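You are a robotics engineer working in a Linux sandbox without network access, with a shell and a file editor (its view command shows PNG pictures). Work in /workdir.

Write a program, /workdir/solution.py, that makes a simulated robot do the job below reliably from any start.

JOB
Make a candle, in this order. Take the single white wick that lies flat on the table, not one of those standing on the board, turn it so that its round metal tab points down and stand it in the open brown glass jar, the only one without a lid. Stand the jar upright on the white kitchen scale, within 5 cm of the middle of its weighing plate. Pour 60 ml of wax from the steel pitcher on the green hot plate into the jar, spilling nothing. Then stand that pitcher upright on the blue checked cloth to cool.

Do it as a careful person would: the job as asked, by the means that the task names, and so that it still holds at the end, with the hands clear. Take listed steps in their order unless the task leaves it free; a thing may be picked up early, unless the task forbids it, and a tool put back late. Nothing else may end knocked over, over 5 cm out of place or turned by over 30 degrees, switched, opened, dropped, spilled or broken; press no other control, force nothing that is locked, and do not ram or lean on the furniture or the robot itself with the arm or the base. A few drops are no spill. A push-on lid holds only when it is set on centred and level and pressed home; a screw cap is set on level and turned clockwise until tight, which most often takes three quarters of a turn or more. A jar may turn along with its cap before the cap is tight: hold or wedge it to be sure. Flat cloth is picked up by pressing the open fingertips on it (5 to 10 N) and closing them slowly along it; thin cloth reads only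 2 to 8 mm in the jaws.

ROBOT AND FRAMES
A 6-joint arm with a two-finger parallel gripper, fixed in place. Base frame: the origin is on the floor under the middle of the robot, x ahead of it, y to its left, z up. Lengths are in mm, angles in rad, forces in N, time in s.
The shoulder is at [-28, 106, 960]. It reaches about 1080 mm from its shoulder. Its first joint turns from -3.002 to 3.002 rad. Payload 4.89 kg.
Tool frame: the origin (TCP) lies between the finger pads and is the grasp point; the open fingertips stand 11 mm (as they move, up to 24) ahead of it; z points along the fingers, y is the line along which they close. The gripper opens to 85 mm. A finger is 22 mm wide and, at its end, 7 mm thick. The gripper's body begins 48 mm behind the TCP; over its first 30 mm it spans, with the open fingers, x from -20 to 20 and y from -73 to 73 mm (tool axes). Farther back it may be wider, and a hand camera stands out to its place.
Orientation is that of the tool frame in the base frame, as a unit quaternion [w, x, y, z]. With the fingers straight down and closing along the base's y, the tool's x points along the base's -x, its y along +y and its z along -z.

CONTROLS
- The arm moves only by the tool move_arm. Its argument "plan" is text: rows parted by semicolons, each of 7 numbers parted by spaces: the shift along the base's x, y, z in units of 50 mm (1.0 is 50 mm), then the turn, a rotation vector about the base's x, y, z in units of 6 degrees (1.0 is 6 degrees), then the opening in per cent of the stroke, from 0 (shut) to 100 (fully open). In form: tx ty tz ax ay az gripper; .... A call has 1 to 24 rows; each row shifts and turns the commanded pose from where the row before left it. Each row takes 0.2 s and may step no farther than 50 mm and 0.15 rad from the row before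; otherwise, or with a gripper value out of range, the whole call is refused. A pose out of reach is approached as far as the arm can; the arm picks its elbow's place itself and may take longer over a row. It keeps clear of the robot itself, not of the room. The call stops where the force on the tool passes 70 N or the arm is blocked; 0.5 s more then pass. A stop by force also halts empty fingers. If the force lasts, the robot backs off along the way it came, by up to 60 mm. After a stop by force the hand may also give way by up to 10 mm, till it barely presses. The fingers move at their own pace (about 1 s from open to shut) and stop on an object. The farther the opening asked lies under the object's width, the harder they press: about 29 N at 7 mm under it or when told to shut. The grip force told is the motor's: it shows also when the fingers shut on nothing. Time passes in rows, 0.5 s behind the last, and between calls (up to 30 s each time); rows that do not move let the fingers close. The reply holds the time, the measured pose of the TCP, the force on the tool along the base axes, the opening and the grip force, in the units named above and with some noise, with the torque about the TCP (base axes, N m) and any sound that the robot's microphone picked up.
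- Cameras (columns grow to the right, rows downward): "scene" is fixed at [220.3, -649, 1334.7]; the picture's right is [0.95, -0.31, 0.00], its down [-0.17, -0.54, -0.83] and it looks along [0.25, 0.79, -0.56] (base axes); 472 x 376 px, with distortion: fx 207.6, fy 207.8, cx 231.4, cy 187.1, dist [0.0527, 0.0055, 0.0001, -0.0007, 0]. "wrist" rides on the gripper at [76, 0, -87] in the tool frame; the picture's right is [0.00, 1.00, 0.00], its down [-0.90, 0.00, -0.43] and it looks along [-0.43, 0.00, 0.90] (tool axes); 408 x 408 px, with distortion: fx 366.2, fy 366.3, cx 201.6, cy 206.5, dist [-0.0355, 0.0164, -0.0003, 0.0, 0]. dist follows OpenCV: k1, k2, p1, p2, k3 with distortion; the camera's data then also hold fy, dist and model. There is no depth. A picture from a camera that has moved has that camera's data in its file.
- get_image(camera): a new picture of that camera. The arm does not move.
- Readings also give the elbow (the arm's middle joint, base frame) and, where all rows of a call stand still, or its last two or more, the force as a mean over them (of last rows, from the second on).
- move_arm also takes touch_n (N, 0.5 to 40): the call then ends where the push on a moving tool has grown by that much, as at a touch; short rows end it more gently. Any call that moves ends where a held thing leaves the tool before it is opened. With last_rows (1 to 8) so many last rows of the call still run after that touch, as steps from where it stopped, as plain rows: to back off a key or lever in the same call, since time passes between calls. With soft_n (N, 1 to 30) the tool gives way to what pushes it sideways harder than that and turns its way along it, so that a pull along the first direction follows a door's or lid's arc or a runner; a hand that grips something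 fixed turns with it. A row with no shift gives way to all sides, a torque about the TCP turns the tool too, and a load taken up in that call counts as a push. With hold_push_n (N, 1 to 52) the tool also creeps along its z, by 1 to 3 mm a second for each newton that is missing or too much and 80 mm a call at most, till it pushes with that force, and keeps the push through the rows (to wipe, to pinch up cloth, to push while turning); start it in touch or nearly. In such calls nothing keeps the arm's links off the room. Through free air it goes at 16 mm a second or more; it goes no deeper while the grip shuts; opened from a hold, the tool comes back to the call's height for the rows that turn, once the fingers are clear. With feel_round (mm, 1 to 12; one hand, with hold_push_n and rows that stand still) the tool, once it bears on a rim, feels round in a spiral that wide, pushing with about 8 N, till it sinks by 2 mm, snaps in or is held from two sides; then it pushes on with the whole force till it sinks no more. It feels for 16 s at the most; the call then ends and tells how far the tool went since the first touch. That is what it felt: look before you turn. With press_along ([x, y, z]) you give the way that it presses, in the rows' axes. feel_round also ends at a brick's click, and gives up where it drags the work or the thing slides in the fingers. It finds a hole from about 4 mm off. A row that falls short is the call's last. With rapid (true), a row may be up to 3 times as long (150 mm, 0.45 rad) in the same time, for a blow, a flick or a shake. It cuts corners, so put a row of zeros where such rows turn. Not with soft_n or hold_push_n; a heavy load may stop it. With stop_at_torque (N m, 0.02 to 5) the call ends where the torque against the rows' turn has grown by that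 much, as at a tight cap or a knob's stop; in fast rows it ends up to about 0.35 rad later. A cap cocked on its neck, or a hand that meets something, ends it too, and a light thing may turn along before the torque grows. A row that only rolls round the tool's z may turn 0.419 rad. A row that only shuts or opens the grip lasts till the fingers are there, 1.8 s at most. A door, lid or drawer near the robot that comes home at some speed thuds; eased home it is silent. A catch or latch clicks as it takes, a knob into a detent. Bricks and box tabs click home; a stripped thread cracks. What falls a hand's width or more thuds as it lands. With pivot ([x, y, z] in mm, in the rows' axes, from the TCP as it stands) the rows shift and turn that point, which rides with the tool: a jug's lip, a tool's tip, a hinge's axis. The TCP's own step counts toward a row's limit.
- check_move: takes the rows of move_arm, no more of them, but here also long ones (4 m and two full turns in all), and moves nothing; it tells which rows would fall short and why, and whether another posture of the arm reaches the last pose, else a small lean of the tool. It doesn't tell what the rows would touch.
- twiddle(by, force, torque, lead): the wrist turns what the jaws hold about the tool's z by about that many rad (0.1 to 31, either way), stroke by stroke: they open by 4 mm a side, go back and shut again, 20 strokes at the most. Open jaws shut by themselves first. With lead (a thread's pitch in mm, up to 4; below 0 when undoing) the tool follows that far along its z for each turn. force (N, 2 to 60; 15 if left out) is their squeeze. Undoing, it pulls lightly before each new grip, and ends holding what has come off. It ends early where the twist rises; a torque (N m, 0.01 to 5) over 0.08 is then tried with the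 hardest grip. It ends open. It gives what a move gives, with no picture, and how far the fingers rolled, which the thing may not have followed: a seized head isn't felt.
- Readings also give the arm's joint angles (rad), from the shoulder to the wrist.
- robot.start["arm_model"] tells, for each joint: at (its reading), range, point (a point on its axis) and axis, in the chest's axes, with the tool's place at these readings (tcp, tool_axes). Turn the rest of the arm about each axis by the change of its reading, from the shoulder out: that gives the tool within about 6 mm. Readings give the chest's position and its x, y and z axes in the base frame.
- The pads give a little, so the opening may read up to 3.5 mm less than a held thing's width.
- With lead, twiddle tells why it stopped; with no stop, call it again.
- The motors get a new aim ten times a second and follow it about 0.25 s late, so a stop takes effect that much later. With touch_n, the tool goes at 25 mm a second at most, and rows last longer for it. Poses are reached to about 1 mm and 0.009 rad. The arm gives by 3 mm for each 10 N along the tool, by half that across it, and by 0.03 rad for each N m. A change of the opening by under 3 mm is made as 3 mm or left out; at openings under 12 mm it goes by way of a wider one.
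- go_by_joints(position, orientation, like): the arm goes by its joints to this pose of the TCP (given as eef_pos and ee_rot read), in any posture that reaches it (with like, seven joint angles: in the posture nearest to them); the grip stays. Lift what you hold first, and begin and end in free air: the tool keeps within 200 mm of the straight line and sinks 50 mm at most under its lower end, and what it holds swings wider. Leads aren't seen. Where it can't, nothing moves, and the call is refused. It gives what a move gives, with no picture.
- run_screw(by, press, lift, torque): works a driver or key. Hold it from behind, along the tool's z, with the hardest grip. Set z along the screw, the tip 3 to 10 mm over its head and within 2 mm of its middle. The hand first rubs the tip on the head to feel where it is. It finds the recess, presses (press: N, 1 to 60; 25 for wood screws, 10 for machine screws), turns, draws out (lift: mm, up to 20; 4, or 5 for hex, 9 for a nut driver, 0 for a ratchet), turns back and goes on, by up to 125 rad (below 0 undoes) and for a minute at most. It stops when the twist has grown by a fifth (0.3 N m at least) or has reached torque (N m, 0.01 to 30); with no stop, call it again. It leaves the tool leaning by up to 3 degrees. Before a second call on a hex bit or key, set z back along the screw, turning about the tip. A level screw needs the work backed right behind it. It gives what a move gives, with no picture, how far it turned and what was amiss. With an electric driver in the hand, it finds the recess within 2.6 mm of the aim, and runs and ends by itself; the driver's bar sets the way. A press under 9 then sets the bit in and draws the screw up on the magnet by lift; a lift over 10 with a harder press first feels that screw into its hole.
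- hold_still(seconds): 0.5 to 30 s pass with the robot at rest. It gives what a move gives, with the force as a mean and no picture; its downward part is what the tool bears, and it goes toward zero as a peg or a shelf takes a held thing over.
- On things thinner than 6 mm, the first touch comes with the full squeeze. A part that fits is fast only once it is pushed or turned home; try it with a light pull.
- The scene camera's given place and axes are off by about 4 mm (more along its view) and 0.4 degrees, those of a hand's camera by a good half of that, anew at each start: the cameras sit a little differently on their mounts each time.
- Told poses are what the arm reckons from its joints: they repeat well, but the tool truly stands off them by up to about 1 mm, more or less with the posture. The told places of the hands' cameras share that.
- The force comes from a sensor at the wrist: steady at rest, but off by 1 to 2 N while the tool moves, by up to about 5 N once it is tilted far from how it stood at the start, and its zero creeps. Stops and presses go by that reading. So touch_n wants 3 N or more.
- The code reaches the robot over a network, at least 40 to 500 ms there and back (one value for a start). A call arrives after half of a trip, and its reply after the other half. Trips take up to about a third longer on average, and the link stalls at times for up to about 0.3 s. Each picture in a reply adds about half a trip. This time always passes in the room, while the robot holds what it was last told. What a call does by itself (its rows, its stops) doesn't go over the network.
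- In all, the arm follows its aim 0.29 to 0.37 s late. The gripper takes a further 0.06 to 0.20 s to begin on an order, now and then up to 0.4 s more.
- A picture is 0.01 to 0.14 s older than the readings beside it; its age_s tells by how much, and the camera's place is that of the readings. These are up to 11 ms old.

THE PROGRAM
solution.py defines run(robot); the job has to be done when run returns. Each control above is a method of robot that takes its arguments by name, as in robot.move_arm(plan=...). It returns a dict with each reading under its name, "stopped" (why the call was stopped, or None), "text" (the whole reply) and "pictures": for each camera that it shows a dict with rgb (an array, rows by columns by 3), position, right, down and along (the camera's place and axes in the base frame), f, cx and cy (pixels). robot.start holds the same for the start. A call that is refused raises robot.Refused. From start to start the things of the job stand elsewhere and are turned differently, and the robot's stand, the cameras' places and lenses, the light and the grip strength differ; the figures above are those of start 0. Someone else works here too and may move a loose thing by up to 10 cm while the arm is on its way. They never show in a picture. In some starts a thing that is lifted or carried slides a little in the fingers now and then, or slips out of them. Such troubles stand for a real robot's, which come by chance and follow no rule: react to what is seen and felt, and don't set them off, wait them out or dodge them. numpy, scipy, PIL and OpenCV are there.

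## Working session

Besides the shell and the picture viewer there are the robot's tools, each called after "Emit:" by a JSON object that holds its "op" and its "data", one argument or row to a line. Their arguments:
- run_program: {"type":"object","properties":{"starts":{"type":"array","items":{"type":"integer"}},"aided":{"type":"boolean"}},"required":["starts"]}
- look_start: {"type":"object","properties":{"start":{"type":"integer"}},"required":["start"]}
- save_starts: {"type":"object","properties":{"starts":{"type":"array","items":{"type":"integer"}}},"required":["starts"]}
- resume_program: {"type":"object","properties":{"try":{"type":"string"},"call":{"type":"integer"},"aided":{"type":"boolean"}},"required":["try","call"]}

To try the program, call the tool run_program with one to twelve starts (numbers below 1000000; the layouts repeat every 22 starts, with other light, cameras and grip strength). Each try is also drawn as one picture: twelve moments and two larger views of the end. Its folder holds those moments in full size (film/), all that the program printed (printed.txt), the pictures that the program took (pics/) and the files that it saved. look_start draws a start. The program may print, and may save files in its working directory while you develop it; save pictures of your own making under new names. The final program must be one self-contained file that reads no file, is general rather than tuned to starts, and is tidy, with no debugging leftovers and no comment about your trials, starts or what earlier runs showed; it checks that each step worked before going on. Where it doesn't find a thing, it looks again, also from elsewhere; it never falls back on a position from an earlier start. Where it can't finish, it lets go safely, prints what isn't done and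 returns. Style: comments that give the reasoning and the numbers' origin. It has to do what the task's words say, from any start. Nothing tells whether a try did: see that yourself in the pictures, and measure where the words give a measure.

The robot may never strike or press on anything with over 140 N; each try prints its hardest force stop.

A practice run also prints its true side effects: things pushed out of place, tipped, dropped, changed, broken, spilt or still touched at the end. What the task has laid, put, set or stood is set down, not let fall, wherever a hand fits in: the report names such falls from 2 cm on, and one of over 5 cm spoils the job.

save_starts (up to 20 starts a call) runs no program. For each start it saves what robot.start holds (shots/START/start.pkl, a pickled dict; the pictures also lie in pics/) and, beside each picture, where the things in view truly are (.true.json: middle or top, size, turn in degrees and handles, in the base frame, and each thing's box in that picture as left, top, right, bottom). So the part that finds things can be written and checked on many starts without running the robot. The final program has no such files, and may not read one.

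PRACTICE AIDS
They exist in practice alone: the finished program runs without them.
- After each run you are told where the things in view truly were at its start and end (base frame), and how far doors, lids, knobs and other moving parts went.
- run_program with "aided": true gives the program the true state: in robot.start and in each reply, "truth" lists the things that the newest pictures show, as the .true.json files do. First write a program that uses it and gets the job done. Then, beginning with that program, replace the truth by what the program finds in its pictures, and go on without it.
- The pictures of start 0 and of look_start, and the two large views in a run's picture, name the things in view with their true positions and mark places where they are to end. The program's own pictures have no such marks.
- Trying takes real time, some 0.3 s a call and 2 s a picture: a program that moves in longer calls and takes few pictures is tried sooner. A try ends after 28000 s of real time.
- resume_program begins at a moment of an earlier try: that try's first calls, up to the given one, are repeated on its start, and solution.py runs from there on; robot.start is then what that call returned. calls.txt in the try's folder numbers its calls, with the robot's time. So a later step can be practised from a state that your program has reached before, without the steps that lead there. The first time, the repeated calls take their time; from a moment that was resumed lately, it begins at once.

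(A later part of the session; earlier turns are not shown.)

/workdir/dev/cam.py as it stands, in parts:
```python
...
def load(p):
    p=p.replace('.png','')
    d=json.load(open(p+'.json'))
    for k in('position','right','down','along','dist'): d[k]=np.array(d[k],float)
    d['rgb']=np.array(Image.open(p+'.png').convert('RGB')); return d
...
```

View /workdir/pics/m.png

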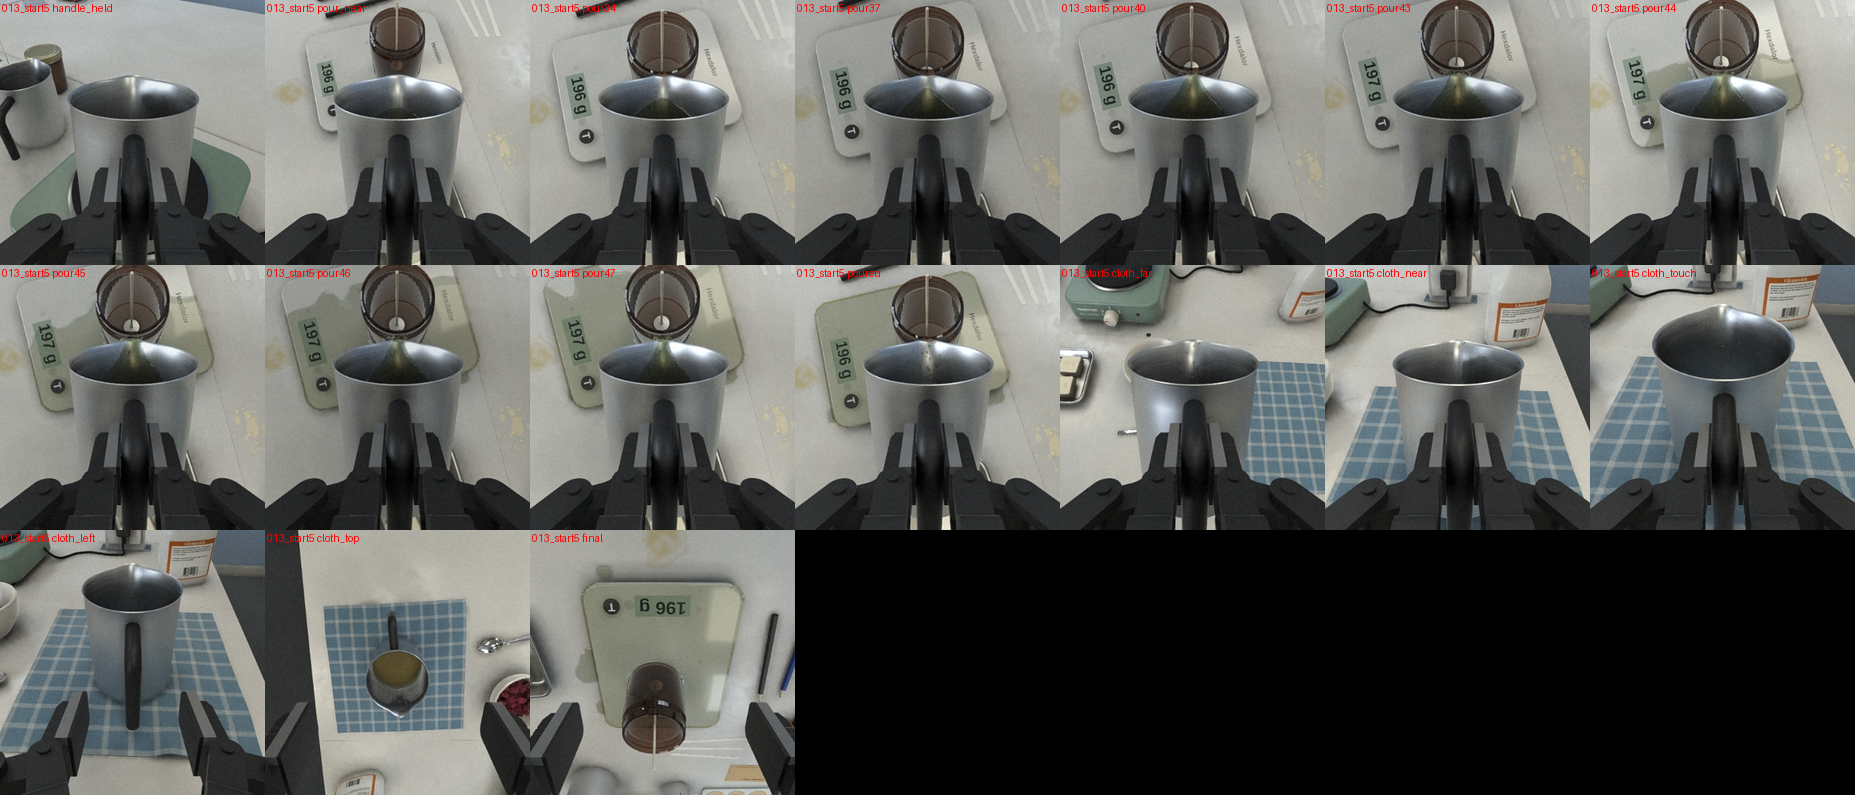

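```bash
cd /workdir && ls . dev runs | head -100 && cat dev/p1_geom.py
```

```text
.:
dev
pics
runs
shots
solution.py
start0
tab.py
tab2.py

dev:
base.py
cam.py
collect.py
dbg.py
kin.py
last.sh
m1.py
m2.py
m3.py
mont.py
p1_geom.py
p2_view.py
show.py
tags.py
turnplan.py

runs:
002_start1
004_start0
005_start0
006_start0
007_start0
008_start0
009_start0
010_start11
010_start6
011_start6
012_start1
012_start5
013_start1
013_start5
import cv2
import numpy as np
from scipy.optimize import least_squares
from scipy.spatial.transform import Rotation

UP = np.array([0.0, 0.0, 1.0])

# ---------------------------------------------------------------------------------------------
# Geometry.  Lengths are in mm; angles are in degrees, except for the arm's joints.
# ---------------------------------------------------------------------------------------------


class Trouble(Exception):
    """A step could not be done; the text says what is wrong."""


def unit(v):
    return v / (np.linalg.norm(v, axis=-1, keepdims=True) + 1e-12)


def wrap(angle):
    return (angle + 180.0) % 360.0 - 180.0


def way(heading):
    """Level unit vector that points along a heading."""
    return np.array([np.cos(np.radians(heading)), np.sin(np.radians(heading)), 0.0])


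def heading_of(v):
    return float(np.degrees(np.arctan2(v[1], v[0])))


def level(p, z):
    """The point above or below p at height z."""
    return np.array([p[0], p[1], z], float)


def apart(a, b):
    """Distance on the table's plane."""
    return float(np.hypot(a[0] - b[0], a[1] - b[1]))


def spin(vector):
    return Rotation.from_rotvec(vector, degrees=True).as_matrix()


def turn_between(rot_a, rot_b):
    return Rotation.from_matrix(rot_b @ rot_a.T).as_rotvec(degrees=True)


def attitude(heading, lean, camera_on_top=False):
    """Tool orientation whose fingers lean from straight down towards a heading.

    The jaws close level, across the heading.  The camera rides on the lower side of the
    leaning hand, or on the upper one.
    """
    down = np.diag([1.0, -1.0, -1.0] if camera_on_top else [-1.0, 1.0, -1.0])
    return spin([0, 0, heading]) @ spin([0, -lean, 0]) @ down


class Kinematics:
    """Closed-form model of the arm, elbow up, with the lengths that the robot tells."""

    def __init__(self, start):
        model = start["arm_model"]
        moving = [0, 1, 3, 4, 5, 6]                      # the third listed joint is fixed
        point, axis = np.array(model["point"])[moving], np.array(model["axis"])[moving]
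        self.limits = np.array(model["range"])[moving]
        self.base = point[0] + start["chest position"]
        self.upper_arm = np.linalg.norm(np.cross(point[2] - point[1], axis[1]))
        self.forearm = np.linalg.norm(np.cross(point[3] - point[2], axis[1]))
        self.offset = (point[4] - point[0]) @ axis[1]
        self.wrist = (point[4] - point[5]) @ axis[4]
        self.tool = (np.array(model["tcp"]) - point[4]) @ axis[5]

    def pose(self, q):
        out = way(np.degrees(q[0]))
        side = np.cross(UP, out)
        upper, fore, link = (np.sin(a) * out + np.cos(a) * UP
                             for a in (q[1], q[1] + q[2], q[1] + q[2] - q[3] + np.pi / 2))
        z = np.cross(side, link) * np.sin(q[4]) + side * np.cos(q[4])
        y = np.cross(link, z) * np.cos(q[5]) + link * np.sin(q[5])
        p = (self.base + self.upper_arm * upper + self.forearm * fore + self.offset * side
             + self.wrist * link + self.tool * z)
        return p, np.column_stack([np.cross(y, z), y, z])

    def joints(self, p, rot):
        """Joint angles for a pose, or None when it lies out of reach."""
        z, y = rot[:, 2], rot[:, 1]
        centre = p - self.tool * z - self.base
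        radius = np.hypot(centre[0], centre[1])
        if radius <= self.offset:
            return None
        turret = np.arctan2(centre[1], centre[0]) - np.arcsin(self.offset / radius)
        out = way(np.degrees(turret))
        side = np.cross(UP, out)
        link = unit(np.cross(z, side))
        a, b = (centre - self.wrist * link) @ out, (centre - self.wrist * link)[2]
        bend = ((a * a + b * b - self.upper_arm ** 2 - self.forearm ** 2)
                / (2 * self.upper_arm * self.forearm))
        if abs(bend) > 1:
            return None
        elbow = np.arccos(bend)
        shoulder = np.arctan2(a, b) - np.arctan2(self.forearm * np.sin(elbow),
                                                 self.upper_arm + self.forearm * bend)
        nod = shoulder + elbow + np.pi / 2 - np.arctan2(link @ out, link[2])
        middle = self.limits[3].mean()
        nod = (nod - middle + np.pi) % (2 * np.pi) - np.pi + middle
        return np.array([turret, shoulder, elbow, nod, np.arccos(np.clip(z @ side, -1, 1)),
                         np.arctan2(link @ y, np.cross(link, z) @ y)])

    def slack(self, poses):
        """Least room (rad) to a joint's end or a singular posture; negative if not doable."""
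        least = np.inf
        for p, rot in poses:
            q = self.joints(p, rot)
            if q is None:
                return -1.0
            room = np.minimum(q - self.limits[:, 0], self.limits[:, 1] - q)
            # Near a stretched elbow or a straight wrist, small steps need large joint turns.
            least = min(least, room.min(), q[2] - 0.15, q[4] - 0.25, np.pi - 0.25 - q[4])
        return least


# ---------------------------------------------------------------------------------------------
# The hand
# ---------------------------------------------------------------------------------------------

CAMERA_AT = np.array([76.0, 0.0, -87.0])      # wrist camera in the tool frame, as specified
CAMERA_LEAN = 25.5                            # it looks this much towards the fingers
STROKE = 85.0                                 # widest opening
TIP = 24.0                                    # how far nearly shut fingertips pass the TCP
PAD = 11.0                                    # half a finger's width
ROW_TIME = 0.2
MAX_ROWS = 24


class Hand:
    """Moves the tool along poses, and keeps the latest readings."""

    def __init__(self, robot):
        self.robot = robot
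        self.model = Kinematics(robot.start)
        self.reading = robot.start
        self.opening = min(self.width, STROKE)
        self.p, self.rot = self.measured()                # the commanded pose

    @property
    def width(self):
        return self.reading["width"]

    def measured(self):
        w, x, y, z = self.reading["ee_rot"]
        return np.array(self.reading["eef_pos"], float), Rotation.from_quat([x, y, z, w]).as_matrix()

    def _send(self, rows, **options):
        percent = min(100.0, 100.0 * self.opening / STROKE)
        plan = "; ".join(" ".join(f"{v:.5f}" for v in (*(shift / 50), *(turn / 6), percent))
                         for shift, turn in rows)
        self.reading = self.robot.move_arm(plan=plan, **options)

    def follow(self, poses, speed=200.0, turn_speed=40.0, touch=None):
        """Go through poses (mm/s, degrees/s).  With touch (N), tell if something was met."""
        rows, ends = [], []
        p, rot = self.p, self.rot
        for next_p, next_rot in poses:
            shift, turn = next_p - p, turn_between(rot, next_rot)
            count = max(1, int(np.ceil(max(np.linalg.norm(shift) / speed,
                                           np.linalg.norm(turn) / turn_speed) / ROW_TIME - 1e-6)))
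            rows += [(shift / count, turn / count)] * count
            ends += [(p + shift * k / count, spin(turn * k / count) @ rot)
                     for k in range(1, count + 1)]
            p, rot = next_p, next_rot
        for first in range(0, len(rows), MAX_ROWS):
            batch = rows[first:first + MAX_ROWS]
            self._send(batch, **({"touch_n": touch} if touch else {}))
            self.p, self.rot = ends[first + len(batch) - 1]
            stopped = self.reading["stopped"]
            p, rot = self.measured()
            # The arm trails by 1 to 3 mm under load; more means that a row fell short.
            short = (np.linalg.norm(p - self.p) > 6
                     or np.linalg.norm(turn_between(rot, self.rot)) > 3)
            if stopped or short:
                self.p, self.rot = p, rot
                if touch and stopped and "force" in stopped:
                    return True
                raise Halted(stopped or "a pose was out of reach")
        return False

    def move(self, p, rot=None, **options):
        return self.follow([(np.asarray(p, float), self.rot if rot is None else rot)], **options)

    def shift(self, by, **options):
        return self.move(self.p + by, **options)

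    def swing(self, p, rot):
        """Free move with evenly turning joints, which can't run a joint into its end."""
        q_from, q_to = self.model.joints(self.p, self.rot), self.model.joints(p, rot)
        if q_from is None or q_to is None:
            raise Halted("a pose was out of reach")
        path = [self.model.pose(q) for q in np.linspace(q_from, q_to, 13)]
        pace = max(max(np.linalg.norm(b[0] - a[0]) / 42, np.linalg.norm(turn_between(a[1], b[1])) / 7.5)
                   for a, b in zip(path, path[1:]))       # just under a row's 50 mm and 0.15 rad
        floor = min(self.p[2], p[2])
        path = [self.model.pose(q) for q in np.linspace(q_from, q_to, int(12 * pace) + 2)[1:]]
        self.follow([(level(at, max(at[2], floor)), r) for at, r in path], speed=240, turn_speed=42)

    def travel(self, p, rot, clearance):
        """Rise to a clear height, swing across and come down on a pose."""
        if self.p[2] < clearance - 1:
            self.move(level(self.p, clearance))
        self.swing(level(p, max(p[2], clearance)), rot)
        if p[2] < clearance:
            self.move(p)

    def set_opening(self, opening):
        self.opening = opening
        self._send([(np.zeros(3), np.zeros(3))] * 2)

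    def wait(self, seconds):
        self.reading = self.robot.hold_still(seconds=seconds)

    def view(self):
        return View(self.robot.get_image(camera="wrist")["pictures"]["wrist"])


class Halted(Trouble):
    """The arm stopped before the end of a move."""
```

```bash
cd /workdir && cat dev/p2_view.py dev/collect.py; cat dev/show.py dev/tags.py dev/mont.py dev/cam.py
```

```text
# ---------------------------------------------------------------------------------------------
# Pictures
# ---------------------------------------------------------------------------------------------


class View:
    """A picture of the wrist camera with its lens and place."""

    def __init__(self, picture):
        self.rgb = np.asarray(picture["rgb"], np.float32)
        self.at = np.array(picture["position"], float)
        self.axes = unit(np.array([picture["right"], picture["down"], picture["along"]], float))
        self.focal = np.array([picture["f"], picture.get("fy", picture["f"])])
        self.centre = np.array([picture["cx"], picture["cy"]])
        self.dist = np.array(picture.get("dist", np.zeros(5)), float)

    def project(self, points):
        q = (np.asarray(points, float) - self.at) @ self.axes.T
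        x, y = np.moveaxis(np.clip(q[..., :2] / np.maximum(q[..., 2:], 1.0), -2, 2), -1, 0)
        k1, k2, p1, p2, k3 = self.dist
        r = x * x + y * y
        stretch = 1 + r * (k1 + r * (k2 + r * k3))
        return self.centre + self.focal * np.stack(
            [x * stretch + 2 * p1 * x * y + p2 * (r + 2 * x * x),
             y * stretch + 2 * p2 * x * y + p1 * (r + 2 * y * y)], -1)
import pickle
def run(robot):
    log=[]
    try: job(robot,log)
    finally: pickle.dump(log,open('data.pkl','wb'))
def job(robot,log):
    h=Hand(robot); T={}
    def see(tag):
        r=robot.get_image(camera='wrist')
        for t in r['truth']:
            n=t['name']
            if n=='pouring pitcher' and abs(t['yaw']-30)<1 and t['centre'][1]>200 and t['centre'][0]>950 and t['centre'][2]<800: continue
            T[n]=t
        log.append(dict(tag=tag,pic=r['pictures']['wrist'],truth=dict(T),width=h.width,pose=h.measured(),force=h.reading['force'],time=h.reading['time']))
        return View(r['pictures']['wrist'])
    def look(tag,target,dist,tilt=0,heading=0,top=False,clear=950):
        R=attitude(heading,tilt+(CAMERA_LEAN if top else -CAMERA_LEAN),top)
        cam=np.array(target,float)+dist*(UP*np.cos(np.radians(tilt))-way(heading)*np.sin(np.radians(tilt)))
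        h.travel(cam-R@CAMERA_AT,R,clear); return see(tag)
    c=lambda n:np.array(T[n].get('centre',T[n].get('top')))
    for i,(x,y,d,tl) in enumerate([(730,-270,560,20),(950,20,560,25),(780,400,540,20),(470,340,470,0),(480,40,470,0)]):
        look('survey%d'%i,[x,y,740],d,tl)
    look('jar_top',level(c('candle jar'),825),260,0,heading_of(c('candle jar')))
    look('wick_top',c('waxed wick'),260)
    def tipgrip(P,H,lean):
        R=attitude(H,lean,True); return level(P,740)-R@[-PAD if lean else 0,0,TIP],R
    def ok(P,H,lean):
        p,R=tipgrip(P,H,lean); return h.model.slack([(p,R),(p+[0,0,140],R)])
    W=c('waxed wick'); psi=24; h.opening=24
    if ok(W-way(psi)*42,psi,42)<0.06:
        d=min((d for d in range(-120,121,10) if ok(W-way(psi+d)*42,psi+d,42)>0.15),key=abs)
        fl=max((0,180),key=lambda f:min(ok(W,psi+f+d*t,0) for t in np.linspace(0,1,9)))
        print('turn wick',d,fl)
        p,R=tipgrip(W,psi+fl,0); h.travel(p+[0,0,40],R,900); see('wick_pre0')
        W=c('waxed wick'); p,R=tipgrip(W,psi+fl,0); h.move(p+[0,0,40])
        h.move(p+[0,0,8],speed=60); h.shift([0,0,-16],speed=10,touch=4); h.shift([0,0,.5]); h.set_opening(0); h.shift([0,0,5],speed=25)
        h.move(h.p,attitude(psi+fl+d,0,True)); h.shift([0,0,-5],speed=15); h.set_opening(24); h.shift([0,0,60]); psi+=d
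        h.opening=85; look('wick_top',c('waxed wick'),260); h.opening=24
    u=way(psi); R=attitude(psi,42,True)
    def wp(): return tipgrip(c('waxed wick')-u*42,psi,42)[0]
    h.travel(wp()+[0,0,35],R,900); see('wick_pre')
    h.move(wp()+[0,0,8],speed=60); h.shift([0,0,-16],speed=10,touch=4)
    h.set_opening(0); see('wick_grip')
    h.shift([0,0,60],speed=100); see('wick_held')
    J=c('candle jar')
    H=max(range(-60,150,10),key=lambda H:h.model.slack([(level(J,795)-attitude(H,45)[:,2]*b,attitude(H,45)) for b in(0,100)])-0.002*abs(H-heading_of(J)))
    R=attitude(H,52)
    R0=attitude(H,15)
    h.travel(level(J,1000)-way(H)*60,R0,950); see('jar_wick_far'); J=c('candle jar')
    h.move(level(J,955)-way(H)*25,R); see('jar_wick_above'); J=c('candle jar')
    h.move(level(J,955)-way(H)*25,R)
    h.shift([0,0,-75],speed=60); see('wick_in'); h.shift([0,0,-35],speed=10,touch=3); see('wick_touch')
    h.set_opening(25); h.shift(-R[:,2]*90,speed=75); see('wick_stood')
    h.opening=85
    look('jar_wick_top',level(c('candle jar'),825),260,20,H)
    look('scale_top',c('kitchen scale pan')-[40,0,0],330,10)
    S=c('kitchen scale pan'); J=c('candle jar'); R=attitude(H,45)
    h.travel(level(J,795)-R[:,2]*100,R,950); see('jar_pre'); J=c('candle jar')
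    h.move(level(J,795)-R[:,2]*100); h.move(level(J,795),speed=70); h.set_opening(0); see('jar_grip')
    h.shift([0,0,35],speed=30); see('jar_held')
    h.move(level(S+[-50,0,0],830),attitude(20,45),speed=70,turn_speed=20); see('jar_over')
    h.move(level(S+[5,-8,0],830),speed=50); h.shift([0,0,-28],speed=10,touch=4); see('jar_down')
    h.set_opening(85); h.shift(-h.rot[:,2]*100,speed=75); see('jar_left')
    look('scale_jar',level(S-[30,0,0],758),330,15)
    plate=level(c('hot plate'),814)
    def pit():
        t=T['pouring pitcher']; return level(np.array(t['centre'])+23.5*way(t['yaw']),814),t['yaw']
    def pinch(B,H,side,lean=45):
        R=attitude(H,lean)
        corner=B+way(H+90*side)*43.5+[0,0,115-17]
        return corner-R@[PAD,0,TIP],R
    for k in range(4):
        h.opening=85
        look('pitcher_top',plate+[0,0,115],255,15,18,True,1000); B,yaw=pit()
        need=wrap(32-yaw)
        if abs(need)<8: break
        goal=plate+[-15,0,0]
        best=None
        for H0 in range(-60,61,5):
            for side in(1,-1):
                rel=abs(wrap(H0+90*side-yaw))
                if not 50<rel<135: continue
                for fr in (1,.85,.7,.55,.4):
                    sl=h.model.slack([pinch(B+[0,0,40],H0,side),pinch(goal+[0,0,40],H0+need*fr,side)])
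                    if sl>0.1 and abs(H0+need*fr)<=60:
                        cc=(fr,sl,H0,side)
                        if best is None or cc>best: best=cc
        fr,sl,H0,side=best
        p,R=pinch(B,H0,side)
        h.opening=32
        h.travel(p+[0,0,40],R,1000); see('pinch_pre')
        if apart(pit()[0],B)>4: continue
        h.move(p,speed=40); h.set_opening(0)
        h.shift([0,0,5],speed=15)
        h.follow([pinch(B+(goal-B)*t+[0,0,5],H0+need*fr*t,side) for t in np.linspace(0,1,int(abs(need*fr)/4)+4)[1:]])
        h.shift([0,0,-5],speed=15); h.set_opening(32)
        h.shift([0,0,40],speed=60)
    R=attitude(yaw,72,True); G=B-81*way(yaw)+[0,0,95]
    h.opening=50
    h.travel(G-R[:,2]*70,R,1000); see('handle_pre'); B,yaw=pit(); R=attitude(yaw,72,True); G=B-81*way(yaw)+[0,0,95]
    h.move(G-R[:,2]*70,R)
    h.move(G,speed=50); h.set_opening(0); see('handle_grip'); h.shift([0,0,25],speed=20); h.wait(1.5); see('handle_held')
    lip=attitude(0,72,True).T@[136,0,20]
    def pose(L,hd,al):
        R=attitude(hd,72-al,True); return (L-R@lip,R)
    L0=h.p+h.rot@lip; J=level(c('candle jar'),843.5); H=75
    def at(al): return pose(J-way(H)*15+UP*np.interp(al,[20,30,35,48],[36,24,20,13]),H,al)
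    La=J-way(H)*75+UP*70
    h.follow([pose(L0+(La-L0)*t+UP*60*np.sin(np.pi*t)*t,yaw+(H-yaw)*t,30*t*t) for t in np.linspace(0,1,31)[1:]]); see('pour_near')
    J=level(c('candle jar'),843.5)
    h.follow([at(34)],speed=50)
    X,Y=np.meshgrid(np.linspace(-8,8,17),np.linspace(-24,24,49),indexing='ij')
    def disp(v):
        uv=v.project(np.stack([S[0]-102+X,S[1]+Y,758+0*X],-1)).astype(np.float32)
        d=cv2.remap(cv2.GaussianBlur(v.rgb.mean(2),(0,0),.8),uv[...,0],uv[...,1],cv2.INTER_LINEAR); return d
    al=34; prev=disp(see('pour34')); n=0
    while al<76 and n<5:
        d=(3 if al<50 else 2) if n==0 else 1
        h.follow([at(al+d*t) for t in(.33,.66,1)]); al+=d; h.wait(1)
        cur=disp(see('pour%d'%al))
        m=cv2.matchTemplate(cur,prev[2:-2,3:-3],cv2.TM_CCOEFF_NORMED).max(); prev=cur
        if n or m<0.88: n+=1
    h.follow([at(a) for a in np.linspace(al,34,14)[1:]]); h.wait(1); see('poured')
    h.follow([pose(La,H,30)],speed=60)
    C=c('cleaning cloth'); Lb=level(C,1010)+[-20,150,0]
    h.follow([pose(La+(Lb-La)*t+UP*70*np.sin(np.pi*t),H+(5-H)*t,30-10*t) for t in np.linspace(0,1,31)[1:]]); see('cloth_far')
    Lc=level(C,741+115+40)+way(5)*55
    h.follow([pose(Lb+(level(Lc,1010)-Lb)*t,5,20-20*t) for t in np.linspace(0,1,11)[1:]]+[pose(Lc,5,0)],speed=100); see('cloth_near')
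    h.shift([0,0,-28],speed=50); h.shift([0,0,-25],speed=10,touch=4); see('cloth_touch')
    h.set_opening(50); h.shift(-h.rot[:,2]*70,speed=50); see('cloth_left')
    h.opening=85
    look('cloth_top',level(C,740),450,15,0,False,1000)
    look('final',level(S-[30,0,0],758),300,35)
import pickle,sys,numpy as np
for d in sys.argv[1:]:
    log=pickle.load(open(d+'/data.pkl','rb'));prev={};print('==',d)
    for e in log:
        o=[]
        for n in('waxed wick','candle jar','pouring pitcher','kitchen scale pan','cleaning cloth'):
            t=e['truth'].get(n)
            if not t: continue
            v=(*[int(x) for x in t.get('centre',t.get('top'))],t.get('yaw'),t.get('tilt'))
            if prev.get(n)!=v and n in prev:o.append(n.split()[1]+str(v))
            prev[n]=v
        if o:print(e['tag'],e['width'],*o)
import pickle,sys,re,numpy as np
from PIL import Image,ImageDraw
# tags.py cols scale regex runs...
cols,sc,rx=int(sys.argv[1]),float(sys.argv[2]),sys.argv[3];ims=[]
for d in sys.argv[4:]:
    for e in pickle.load(open(d+'/data.pkl','rb')):
        if re.fullmatch(rx,e['tag']):
            i=Image.fromarray(e['pic']['rgb']);i=i.resize((int(i.width*sc),int(i.height*sc)),Image.LANCZOS)
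            ImageDraw.Draw(i).text((2,2),d[5:]+' '+e['tag'],fill=(255,0,0));ims.append(i)
w,h=ims[0].size;W=Image.new('RGB',(w*min(cols,len(ims)),h*((len(ims)+cols-1)//cols)))
for k,i in enumerate(ims):W.paste(i,(w*(k%cols),h*(k//cols)))
W.save('pics/m.png')
import sys,glob
from PIL import Image,ImageDraw
# usage: mont.py out cols scale files...
out,cols,sc=sys.argv[1],int(sys.argv[2]),float(sys.argv[3]); fs=sys.argv[4:]
ims=[Image.open(f).convert('RGB') for f in fs]
w=int(max(i.width for i in ims)*sc);h=int(max(i.height for i in ims)*sc)
W=Image.new('RGB',(w*min(cols,len(ims)),h*((len(ims)+cols-1)//cols)))
for k,(i,f) in enumerate(zip(ims,fs)):
    i=i.resize((int(i.width*sc),int(i.height*sc)),Image.LANCZOS)
    ImageDraw.Draw(i).text((2,2),'/'.join(f.split('/')[-3:]).replace('/pics','').replace('.png',''),fill=(255,0,0))
    W.paste(i,(w*(k%cols),h*(k//cols)))
W.save(out)
import numpy as np,cv2,json
from PIL import Image
def load(p):
    p=p.replace('.png','')
    d=json.load(open(p+'.json'))
    for k in('position','right','down','along','dist'): d[k]=np.array(d[k],float)
    d['rgb']=np.array(Image.open(p+'.png').convert('RGB')); return d
def KK(c): return np.array([[c['f'],0,c['cx']],[0,c['fy'],c['cy']],[0,0,1]])
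def proj(c,P):
    P=np.asarray(P,float); q=(P-c['position'])@np.array([c['right'],c['down'],c['along']]).T
    x,y=q[...,0]/q[...,2],q[...,1]/q[...,2]; r=x*x+y*y; k1,k2,p1,p2,k3=c['dist']
    s=1+r*(k1+r*(k2+r*k3))
    return np.stack([c['cx']+c['f']*(x*s+2*p1*x*y+p2*(r+2*x*x)),c['cy']+c['fy']*(y*s+p1*(r+2*y*y)+2*p2*x*y)],-1)
def ray(c,uv):
    n=cv2.undistortPoints(np.array(uv,float).reshape(-1,1,2),KK(c),c['dist']).reshape(-1,2)
    d=n[:,:1]*c['right']+n[:,1:]*c['down']+c['along']; return d/np.linalg.norm(d,axis=1,keepdims=True)
def onz(c,uv,z):
    d=ray(c,uv); return c['position']+d*((z-c['position'][2])/d[:,2])[:,None]
def tri(cs,uvs):
    A=0;b=0
    for c,uv in zip(cs,uvs):
        d=ray(c,uv)[0];M=np.eye(3)-np.outer(d,d);A=A+M;b=b+M@c['position']
    return np.linalg.solve(A,b)
def vplane(c,o,e,u=(-110,80),z=(800,945),s=4):
    U,Z=np.meshgrid(np.arange(u[0],u[1],1/s),np.arange(z[1],z[0],-1/s))
    P=np.stack([o[0]+U*e[0],o[1]+U*e[1],Z],-1); uv=proj(c,P).astype(np.float32)
    im=cv2.remap(c['rgb'],uv[...,0],uv[...,1],cv2.INTER_CUBIC)
    return grid(im,u[0],z[1],s,-1)
def grid(im,u0,z0,s,sg):
    im=im.copy();ov=im.copy()
    for x in range(int(np.ceil(u0/10))*10,int(u0+im.shape[1]/s),10):
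        cv2.line(ov,(int((x-u0)*s),0),(int((x-u0)*s),im.shape[0]),(255,0,0) if x==0 else (0,255,255),1)
        if x%20==0: cv2.putText(im,str(x),(int((x-u0)*s)+1,10),0,.35,(255,255,0))
    for y in range(-2000,2000,10):
        r=int((y-z0)*s*sg)
        if 0<=r<im.shape[0]:
            cv2.line(ov,(0,r),(im.shape[1],r),(0,255,255),1)
            if y%20==0: cv2.putText(im,str(y),(0,r-1),0,.35,(255,255,0))
    return cv2.addWeighted(im,.8,ov,.2,0)
def hplane(c,o,z,h=80,s=4):
    X,Y=np.meshgrid(np.arange(-h,h,1/s),np.arange(-h,h,1/s),indexing='ij')
    uv=proj(c,np.stack([o[0]+X,o[1]+Y,0*X+z],-1)).astype(np.float32)
    return grid(cv2.remap(c['rgb'],uv[...,0],uv[...,1],cv2.INTER_CUBIC),-h,-h,s,1)
```

```bash
cd /workdir && python dev/show.py runs/013_start1 runs/013_start5; python dev/tags.py 4 0.8 'survey.|jar_top|wick_top|wick_pre|wick_held|jar_wick_far|jar_wick_above|wick_stood' runs/013_start5; cat runs/013_start1/calls.txt | tail -8 | cut -c1-300
```

```text
== runs/013_start1
wick_top 84.8 wick(446, 55, 745, -34.0, 94)
wick_grip 2.4 wick(447, 54, 745, -33.0, 94)
wick_held 2.4 wick(446, 55, 805, -32.0, 94)
jar_wick_far 2.4 wick(398, 350, 948, -80.0, 37)
jar_wick_above 2.4 wick(344, 395, 905, -71.0, 1)
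wick_in 2.4 wick(344, 395, 830, -71.0, 1)
wick_touch 2.4 wick(345, 395, 805, -71.0, 1)
wick_stood 24.8 wick(344, 395, 805, -71.0, 0)
jar_grip 68.3 jar(344, 396, 783, -169.0, 0)
jar_held 68.3 wick(344, 395, 840, -71.0, 0) jar(344, 396, 818, -169.0, 0)
jar_over 68.3 wick(677, 441, 840, 169.0, 0) jar(678, 440, 818, 71.0, 0)
jar_down 68.3 wick(733, 433, 823, 169.0, 0) jar(733, 432, 801, 71.0, 0)
== runs/013_start5
wick_top 84.9 wick(445, 6, 745, -60.0, 94)
wick_grip 2.3 wick(444, 7, 745, -170.0, 94)
wick_held 2.3 wick(444, 7, 805, -170.0, 94)
jar_wick_far 2.3 wick(330, 346, 947, 125.0, 37)
jar_wick_above 2.3 wick(365, 285, 906, 124.0, 0)
wick_in 2.3 wick(365, 285, 831, 124.0, 1)
wick_touch 2.3 wick(365, 285, 805, 124.0, 1)
wick_stood 24.8 wick(366, 285, 805, 124.0, 0)
jar_grip 69.2 wick(365, 284, 805, 123.0, 0) jar(364, 283, 783, 152.0, 0)
jar_held 69.2 wick(365, 284, 840, 123.0, 0) jar(364, 283, 817, 152.0, 0)
jar_over 69.2 wick(676, 389, 839, -157.0, 0) jar(676, 389, 817, -129.0, 0)
jar_down 69.2 wick(731, 382, 823, -157.0, 0) jar(732, 381, 801, -129.0, 0)
pitcher_top 84.9 pitcher(934, -5, 871, 34.0, 0)
handle_held 12.9 pitcher(924, -12, 889, 34.0, 16)
pour_near 12.9 pitcher(684, 201, 903, 75.0, 46)
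pour34 12.9 pitcher(699, 258, 861, 75.0, 50)
pour37 12.9 pitcher(699, 258, 865, 75.0, 53)
pour40 12.9 pitcher(699, 258, 869, 75.0, 56)
pour43 12.9 pitcher(700, 259, 874, 75.0, 59)
pour44 12.9 pitcher(700, 259, 875, 75.0, 60)
pour45 12.9 pitcher(700, 260, 876, 75.0, 61)
pour46 12.9 pitcher(700, 260, 878, 75.0, 62)
pour47 12.9 pitcher(700, 260, 879, 75.0, 63)
poured 12.9 pitcher(699, 258, 861, 75.0, 50)
cloth_far 12.9 pitcher(522, -196, 980, 5.0, 36)
cloth_near 12.9 pitcher(614, -340, 831, 5.0, 16)
cloth_touch 12.9 pitcher(626, -339, 798, 5.0, 0) cloth(671, -335, 741, None, None)
cloth_left 50.4 pitcher(625, -339, 798, 5.0, 0)
89 155.8 s move_arm
90 155.9 s get_image
91 157.9 s move_arm
92 159.7 s move_arm
93 161.0 s move_arm
94 166.7 s move_arm
95 168.7 s move_arm
96 170.0 s move_arm
```

View /workdir/pics/m.png

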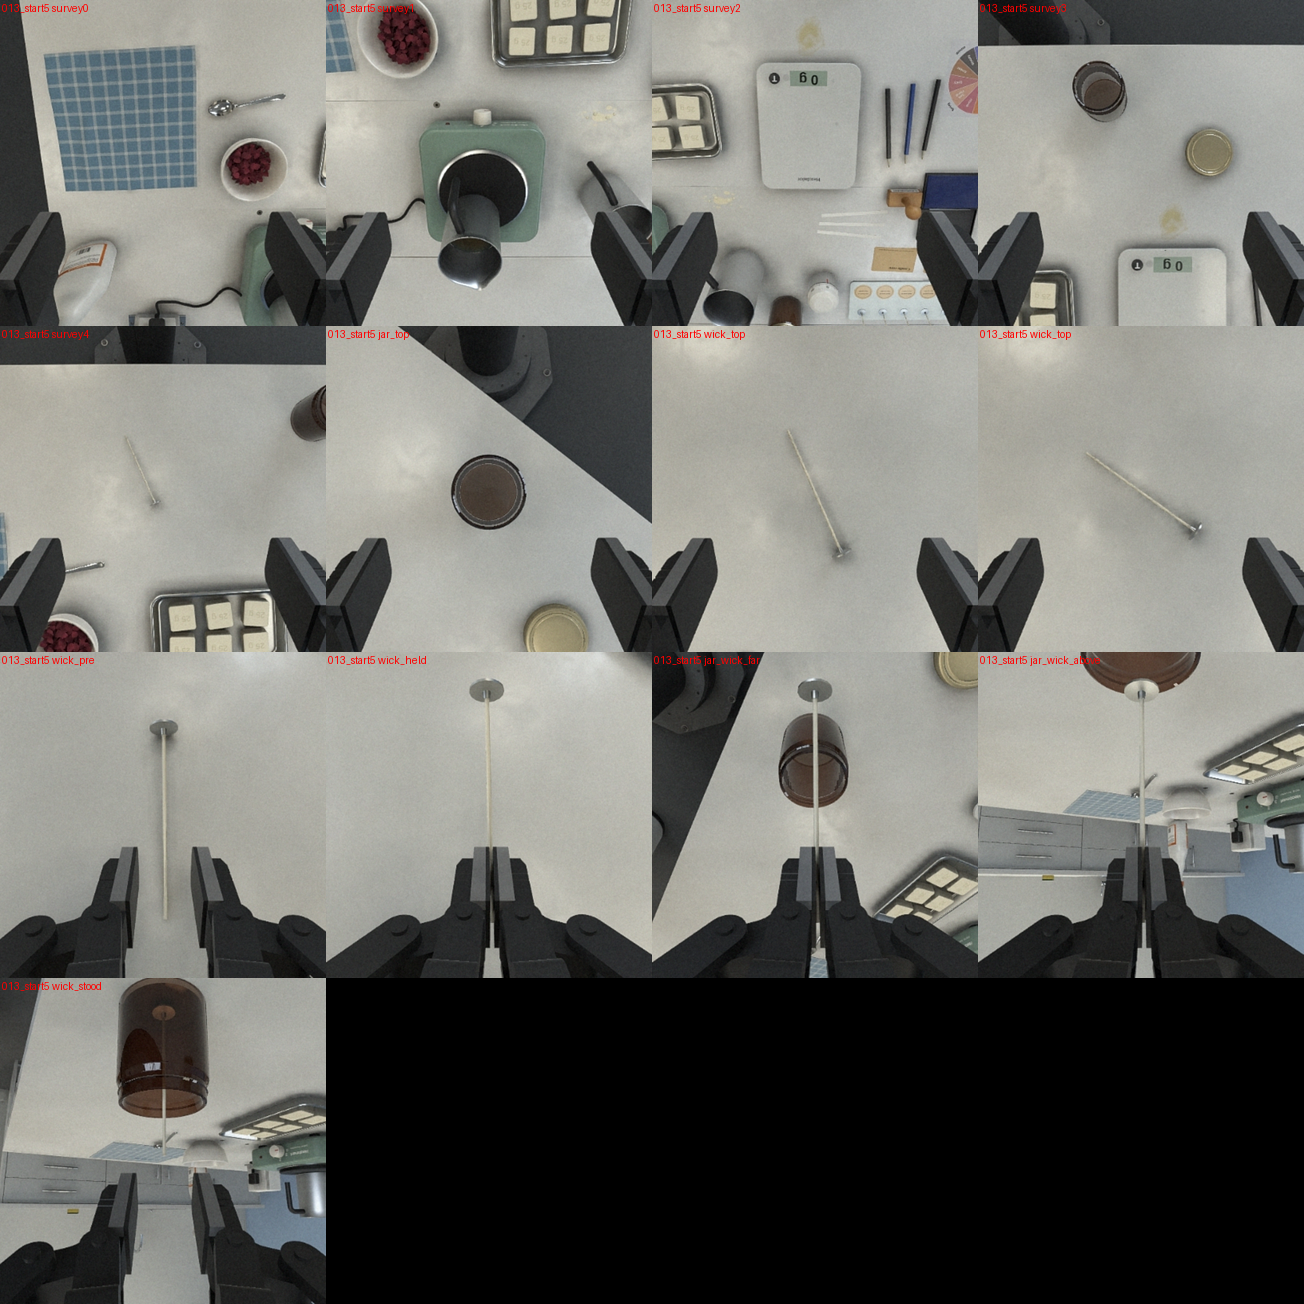

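```bash
cd /workdir && python dev/tags.py 4 0.8 'pitcher_top|pinch_pre|handle_.*|pour_near|pour34|pour44|cloth_near|cloth_touch' runs/013_start5 runs/013_start1; python - <<'E'
import pickle
for d in ('runs/013_start5','runs/013_start1'):
  for e in pickle.load(open(d+'/data.pkl','rb')):
    if e['tag'].startswith(('handle','pour_near','pour34','pour47','poured','pinch','pitcher','cloth')): print(e['tag'],e['force'],e['width'],e['pose'][0],e['truth']['pouring pitcher'])
E
```

```text
pitcher_top [2.6, 1.9, 0.8] 85.1 [ 906.   -10.2 1060.5] {'name': 'pouring pitcher', 'centre': [990.0, -14.0, 871.0], 'size': [140.0, 92.0, 115.0], 'yaw': 16.0, 'tilt': 0, 'foot_top_z': [814.0, 929.0]}
pinch_pre [2.0, 1.7, 1.3] 32.4 [992.  -46.9 977.2] {'name': 'pouring pitcher', 'centre': [990.0, -14.0, 871.0], 'size': [140.0, 92.0, 115.0], 'yaw': 16.0, 'tilt': 0, 'foot_top_z': [814.0, 929.0]}
pitcher_top [3.0, 1.3, 0.1] 84.9 [ 906.1  -10.8 1060.7] {'name': 'pouring pitcher', 'centre': [934.0, -5.0, 871.0], 'size': [140.0, 92.0, 115.0], 'yaw': 34.0, 'tilt': 0, 'foot_top_z': [814.0, 929.0]}
handle_pre [4.4, 1.9, 1.5] 49.9 [830.9 -74.  931.3] {'name': 'pouring pitcher', 'centre': [934.0, -5.0, 871.0], 'size': [140.0, 92.0, 115.0], 'yaw': 34.0, 'tilt': 0, 'foot_top_z': [814.0, 929.0]}
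handle_grip [4.0, 1.6, 2.0] 12.9 [885.8 -37.3 909.4] {'name': 'pouring pitcher', 'centre': [934.0, -5.0, 871.0], 'size': [140.0, 92.0, 115.0], 'yaw': 34.0, 'tilt': 0, 'foot_top_z': [814.0, 929.0]}
handle_held [4.1, 2.0, -2.9] 12.9 [886.4 -37.3 934.1] {'name': 'pouring pitcher', 'centre': [924.0, -12.0, 889.0], 'size': [140.0, 92.0, 115.0], 'yaw': 34.0, 'tilt': 16, 'foot_top_z': [814.0, 964.0]}
pour_near [2.0, 0.3, -3.6] 12.9 [679.2 184.7 965.1] {'name': 'pouring pitcher', 'centre': [684.0, 201.0, 903.0], 'size': [140.0, 92.0, 115.0], 'yaw': 75.0, 'tilt': 46, 'foot_top_z': [813.0, 994.0]}
pour34 [1.2, 0.5, -4.0] 12.9 [695.9 246.2 924.2] {'name': 'pouring pitcher', 'centre': [699.0, 258.0, 861.0], 'size': [140.0, 92.0, 115.0], 'yaw': 75.0, 'tilt': 50, 'foot_top_z': [771.0, 952.0]}
pour47 [0.9, 0.3, -3.6] 12.9 [700.1 262.4 943.4] {'name': 'pouring pitcher', 'centre': [700.0, 260.0, 879.0], 'size': [140.0, 92.0, 115.0], 'yaw': 75.0, 'tilt': 63, 'foot_top_z': [790.0, 968.0]}
poured [1.7, 0.9, -3.3] 12.9 [696.3 246.8 924. ] {'name': 'pouring pitcher', 'centre': [699.0, 258.0, 861.0], 'size': [140.0, 92.0, 115.0], 'yaw': 75.0, 'tilt': 50, 'foot_top_z': [770.0, 952.0]}
cloth_far [3.4, 2.1, -1.8] 12.9 [ 495.5 -198.5 1038.2] {'name': 'pouring pitcher', 'centre': [522.0, -196.0, 980.0], 'size': [140.0, 92.0, 115.0], 'yaw': 5.0, 'tilt': 36, 'foot_top_z': [892.0, 1068.0]}
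cloth_near [4.4, 2.3, -1.1] 12.9 [ 569.2 -343.5  876.8] {'name': 'pouring pitcher', 'centre': [614.0, -340.0, 831.0], 'size': [140.0, 92.0, 115.0], 'yaw': 5.0, 'tilt': 16, 'foot_top_z': [756.0, 906.0]}
cloth_touch [3.9, 2.0, 2.1] 12.9 [ 568.1 -344.2  832.8] {'name': 'pouring pitcher', 'centre': [626.0, -339.0, 798.0], 'size': [140.0, 92.0, 115.0], 'yaw': 5.0, 'tilt': 0, 'foot_top_z': [741.0, 856.0]}
cloth_left [4.9, 3.0, 2.1] 50.4 [ 502.5 -350.   853.7] {'name': 'pouring pitcher', 'centre': [625.0, -339.0, 798.0], 'size': [140.0, 92.0, 115.0], 'yaw': 5.0, 'tilt': 0, 'foot_top_z': [741.0, 856.0]}
cloth_top [-0.6, 0.3, -1.2] 85.1 [ 593.3 -337.3 1075.6] {'name': 'pouring pitcher', 'centre': [625.0, -339.0, 798.0], 'size': [140.0, 92.0, 115.0], 'yaw': 5.0, 'tilt': 0, 'foot_top_z': [741.0, 856.0]}
pitcher_top [1.5, -1.4, -0.8] 84.8 [ 905.3   41.  1059.1] {'name': 'pouring pitcher', 'centre': [984.0, 16.0, 871.0], 'size': [140.0, 92.0, 115.0], 'yaw': -179.0, 'tilt': 0, 'foot_top_z': [814.0, 929.0]}
pinch_pre [1.9, -1.1, -1.0] 32.5 [983.6 -20.  976.4] {'name': 'pouring pitcher', 'centre': [984.0, 16.0, 871.0], 'size': [140.0, 92.0, 115.0], 'yaw': -179.0, 'tilt': 0, 'foot_top_z': [814.0, 929.0]}
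```

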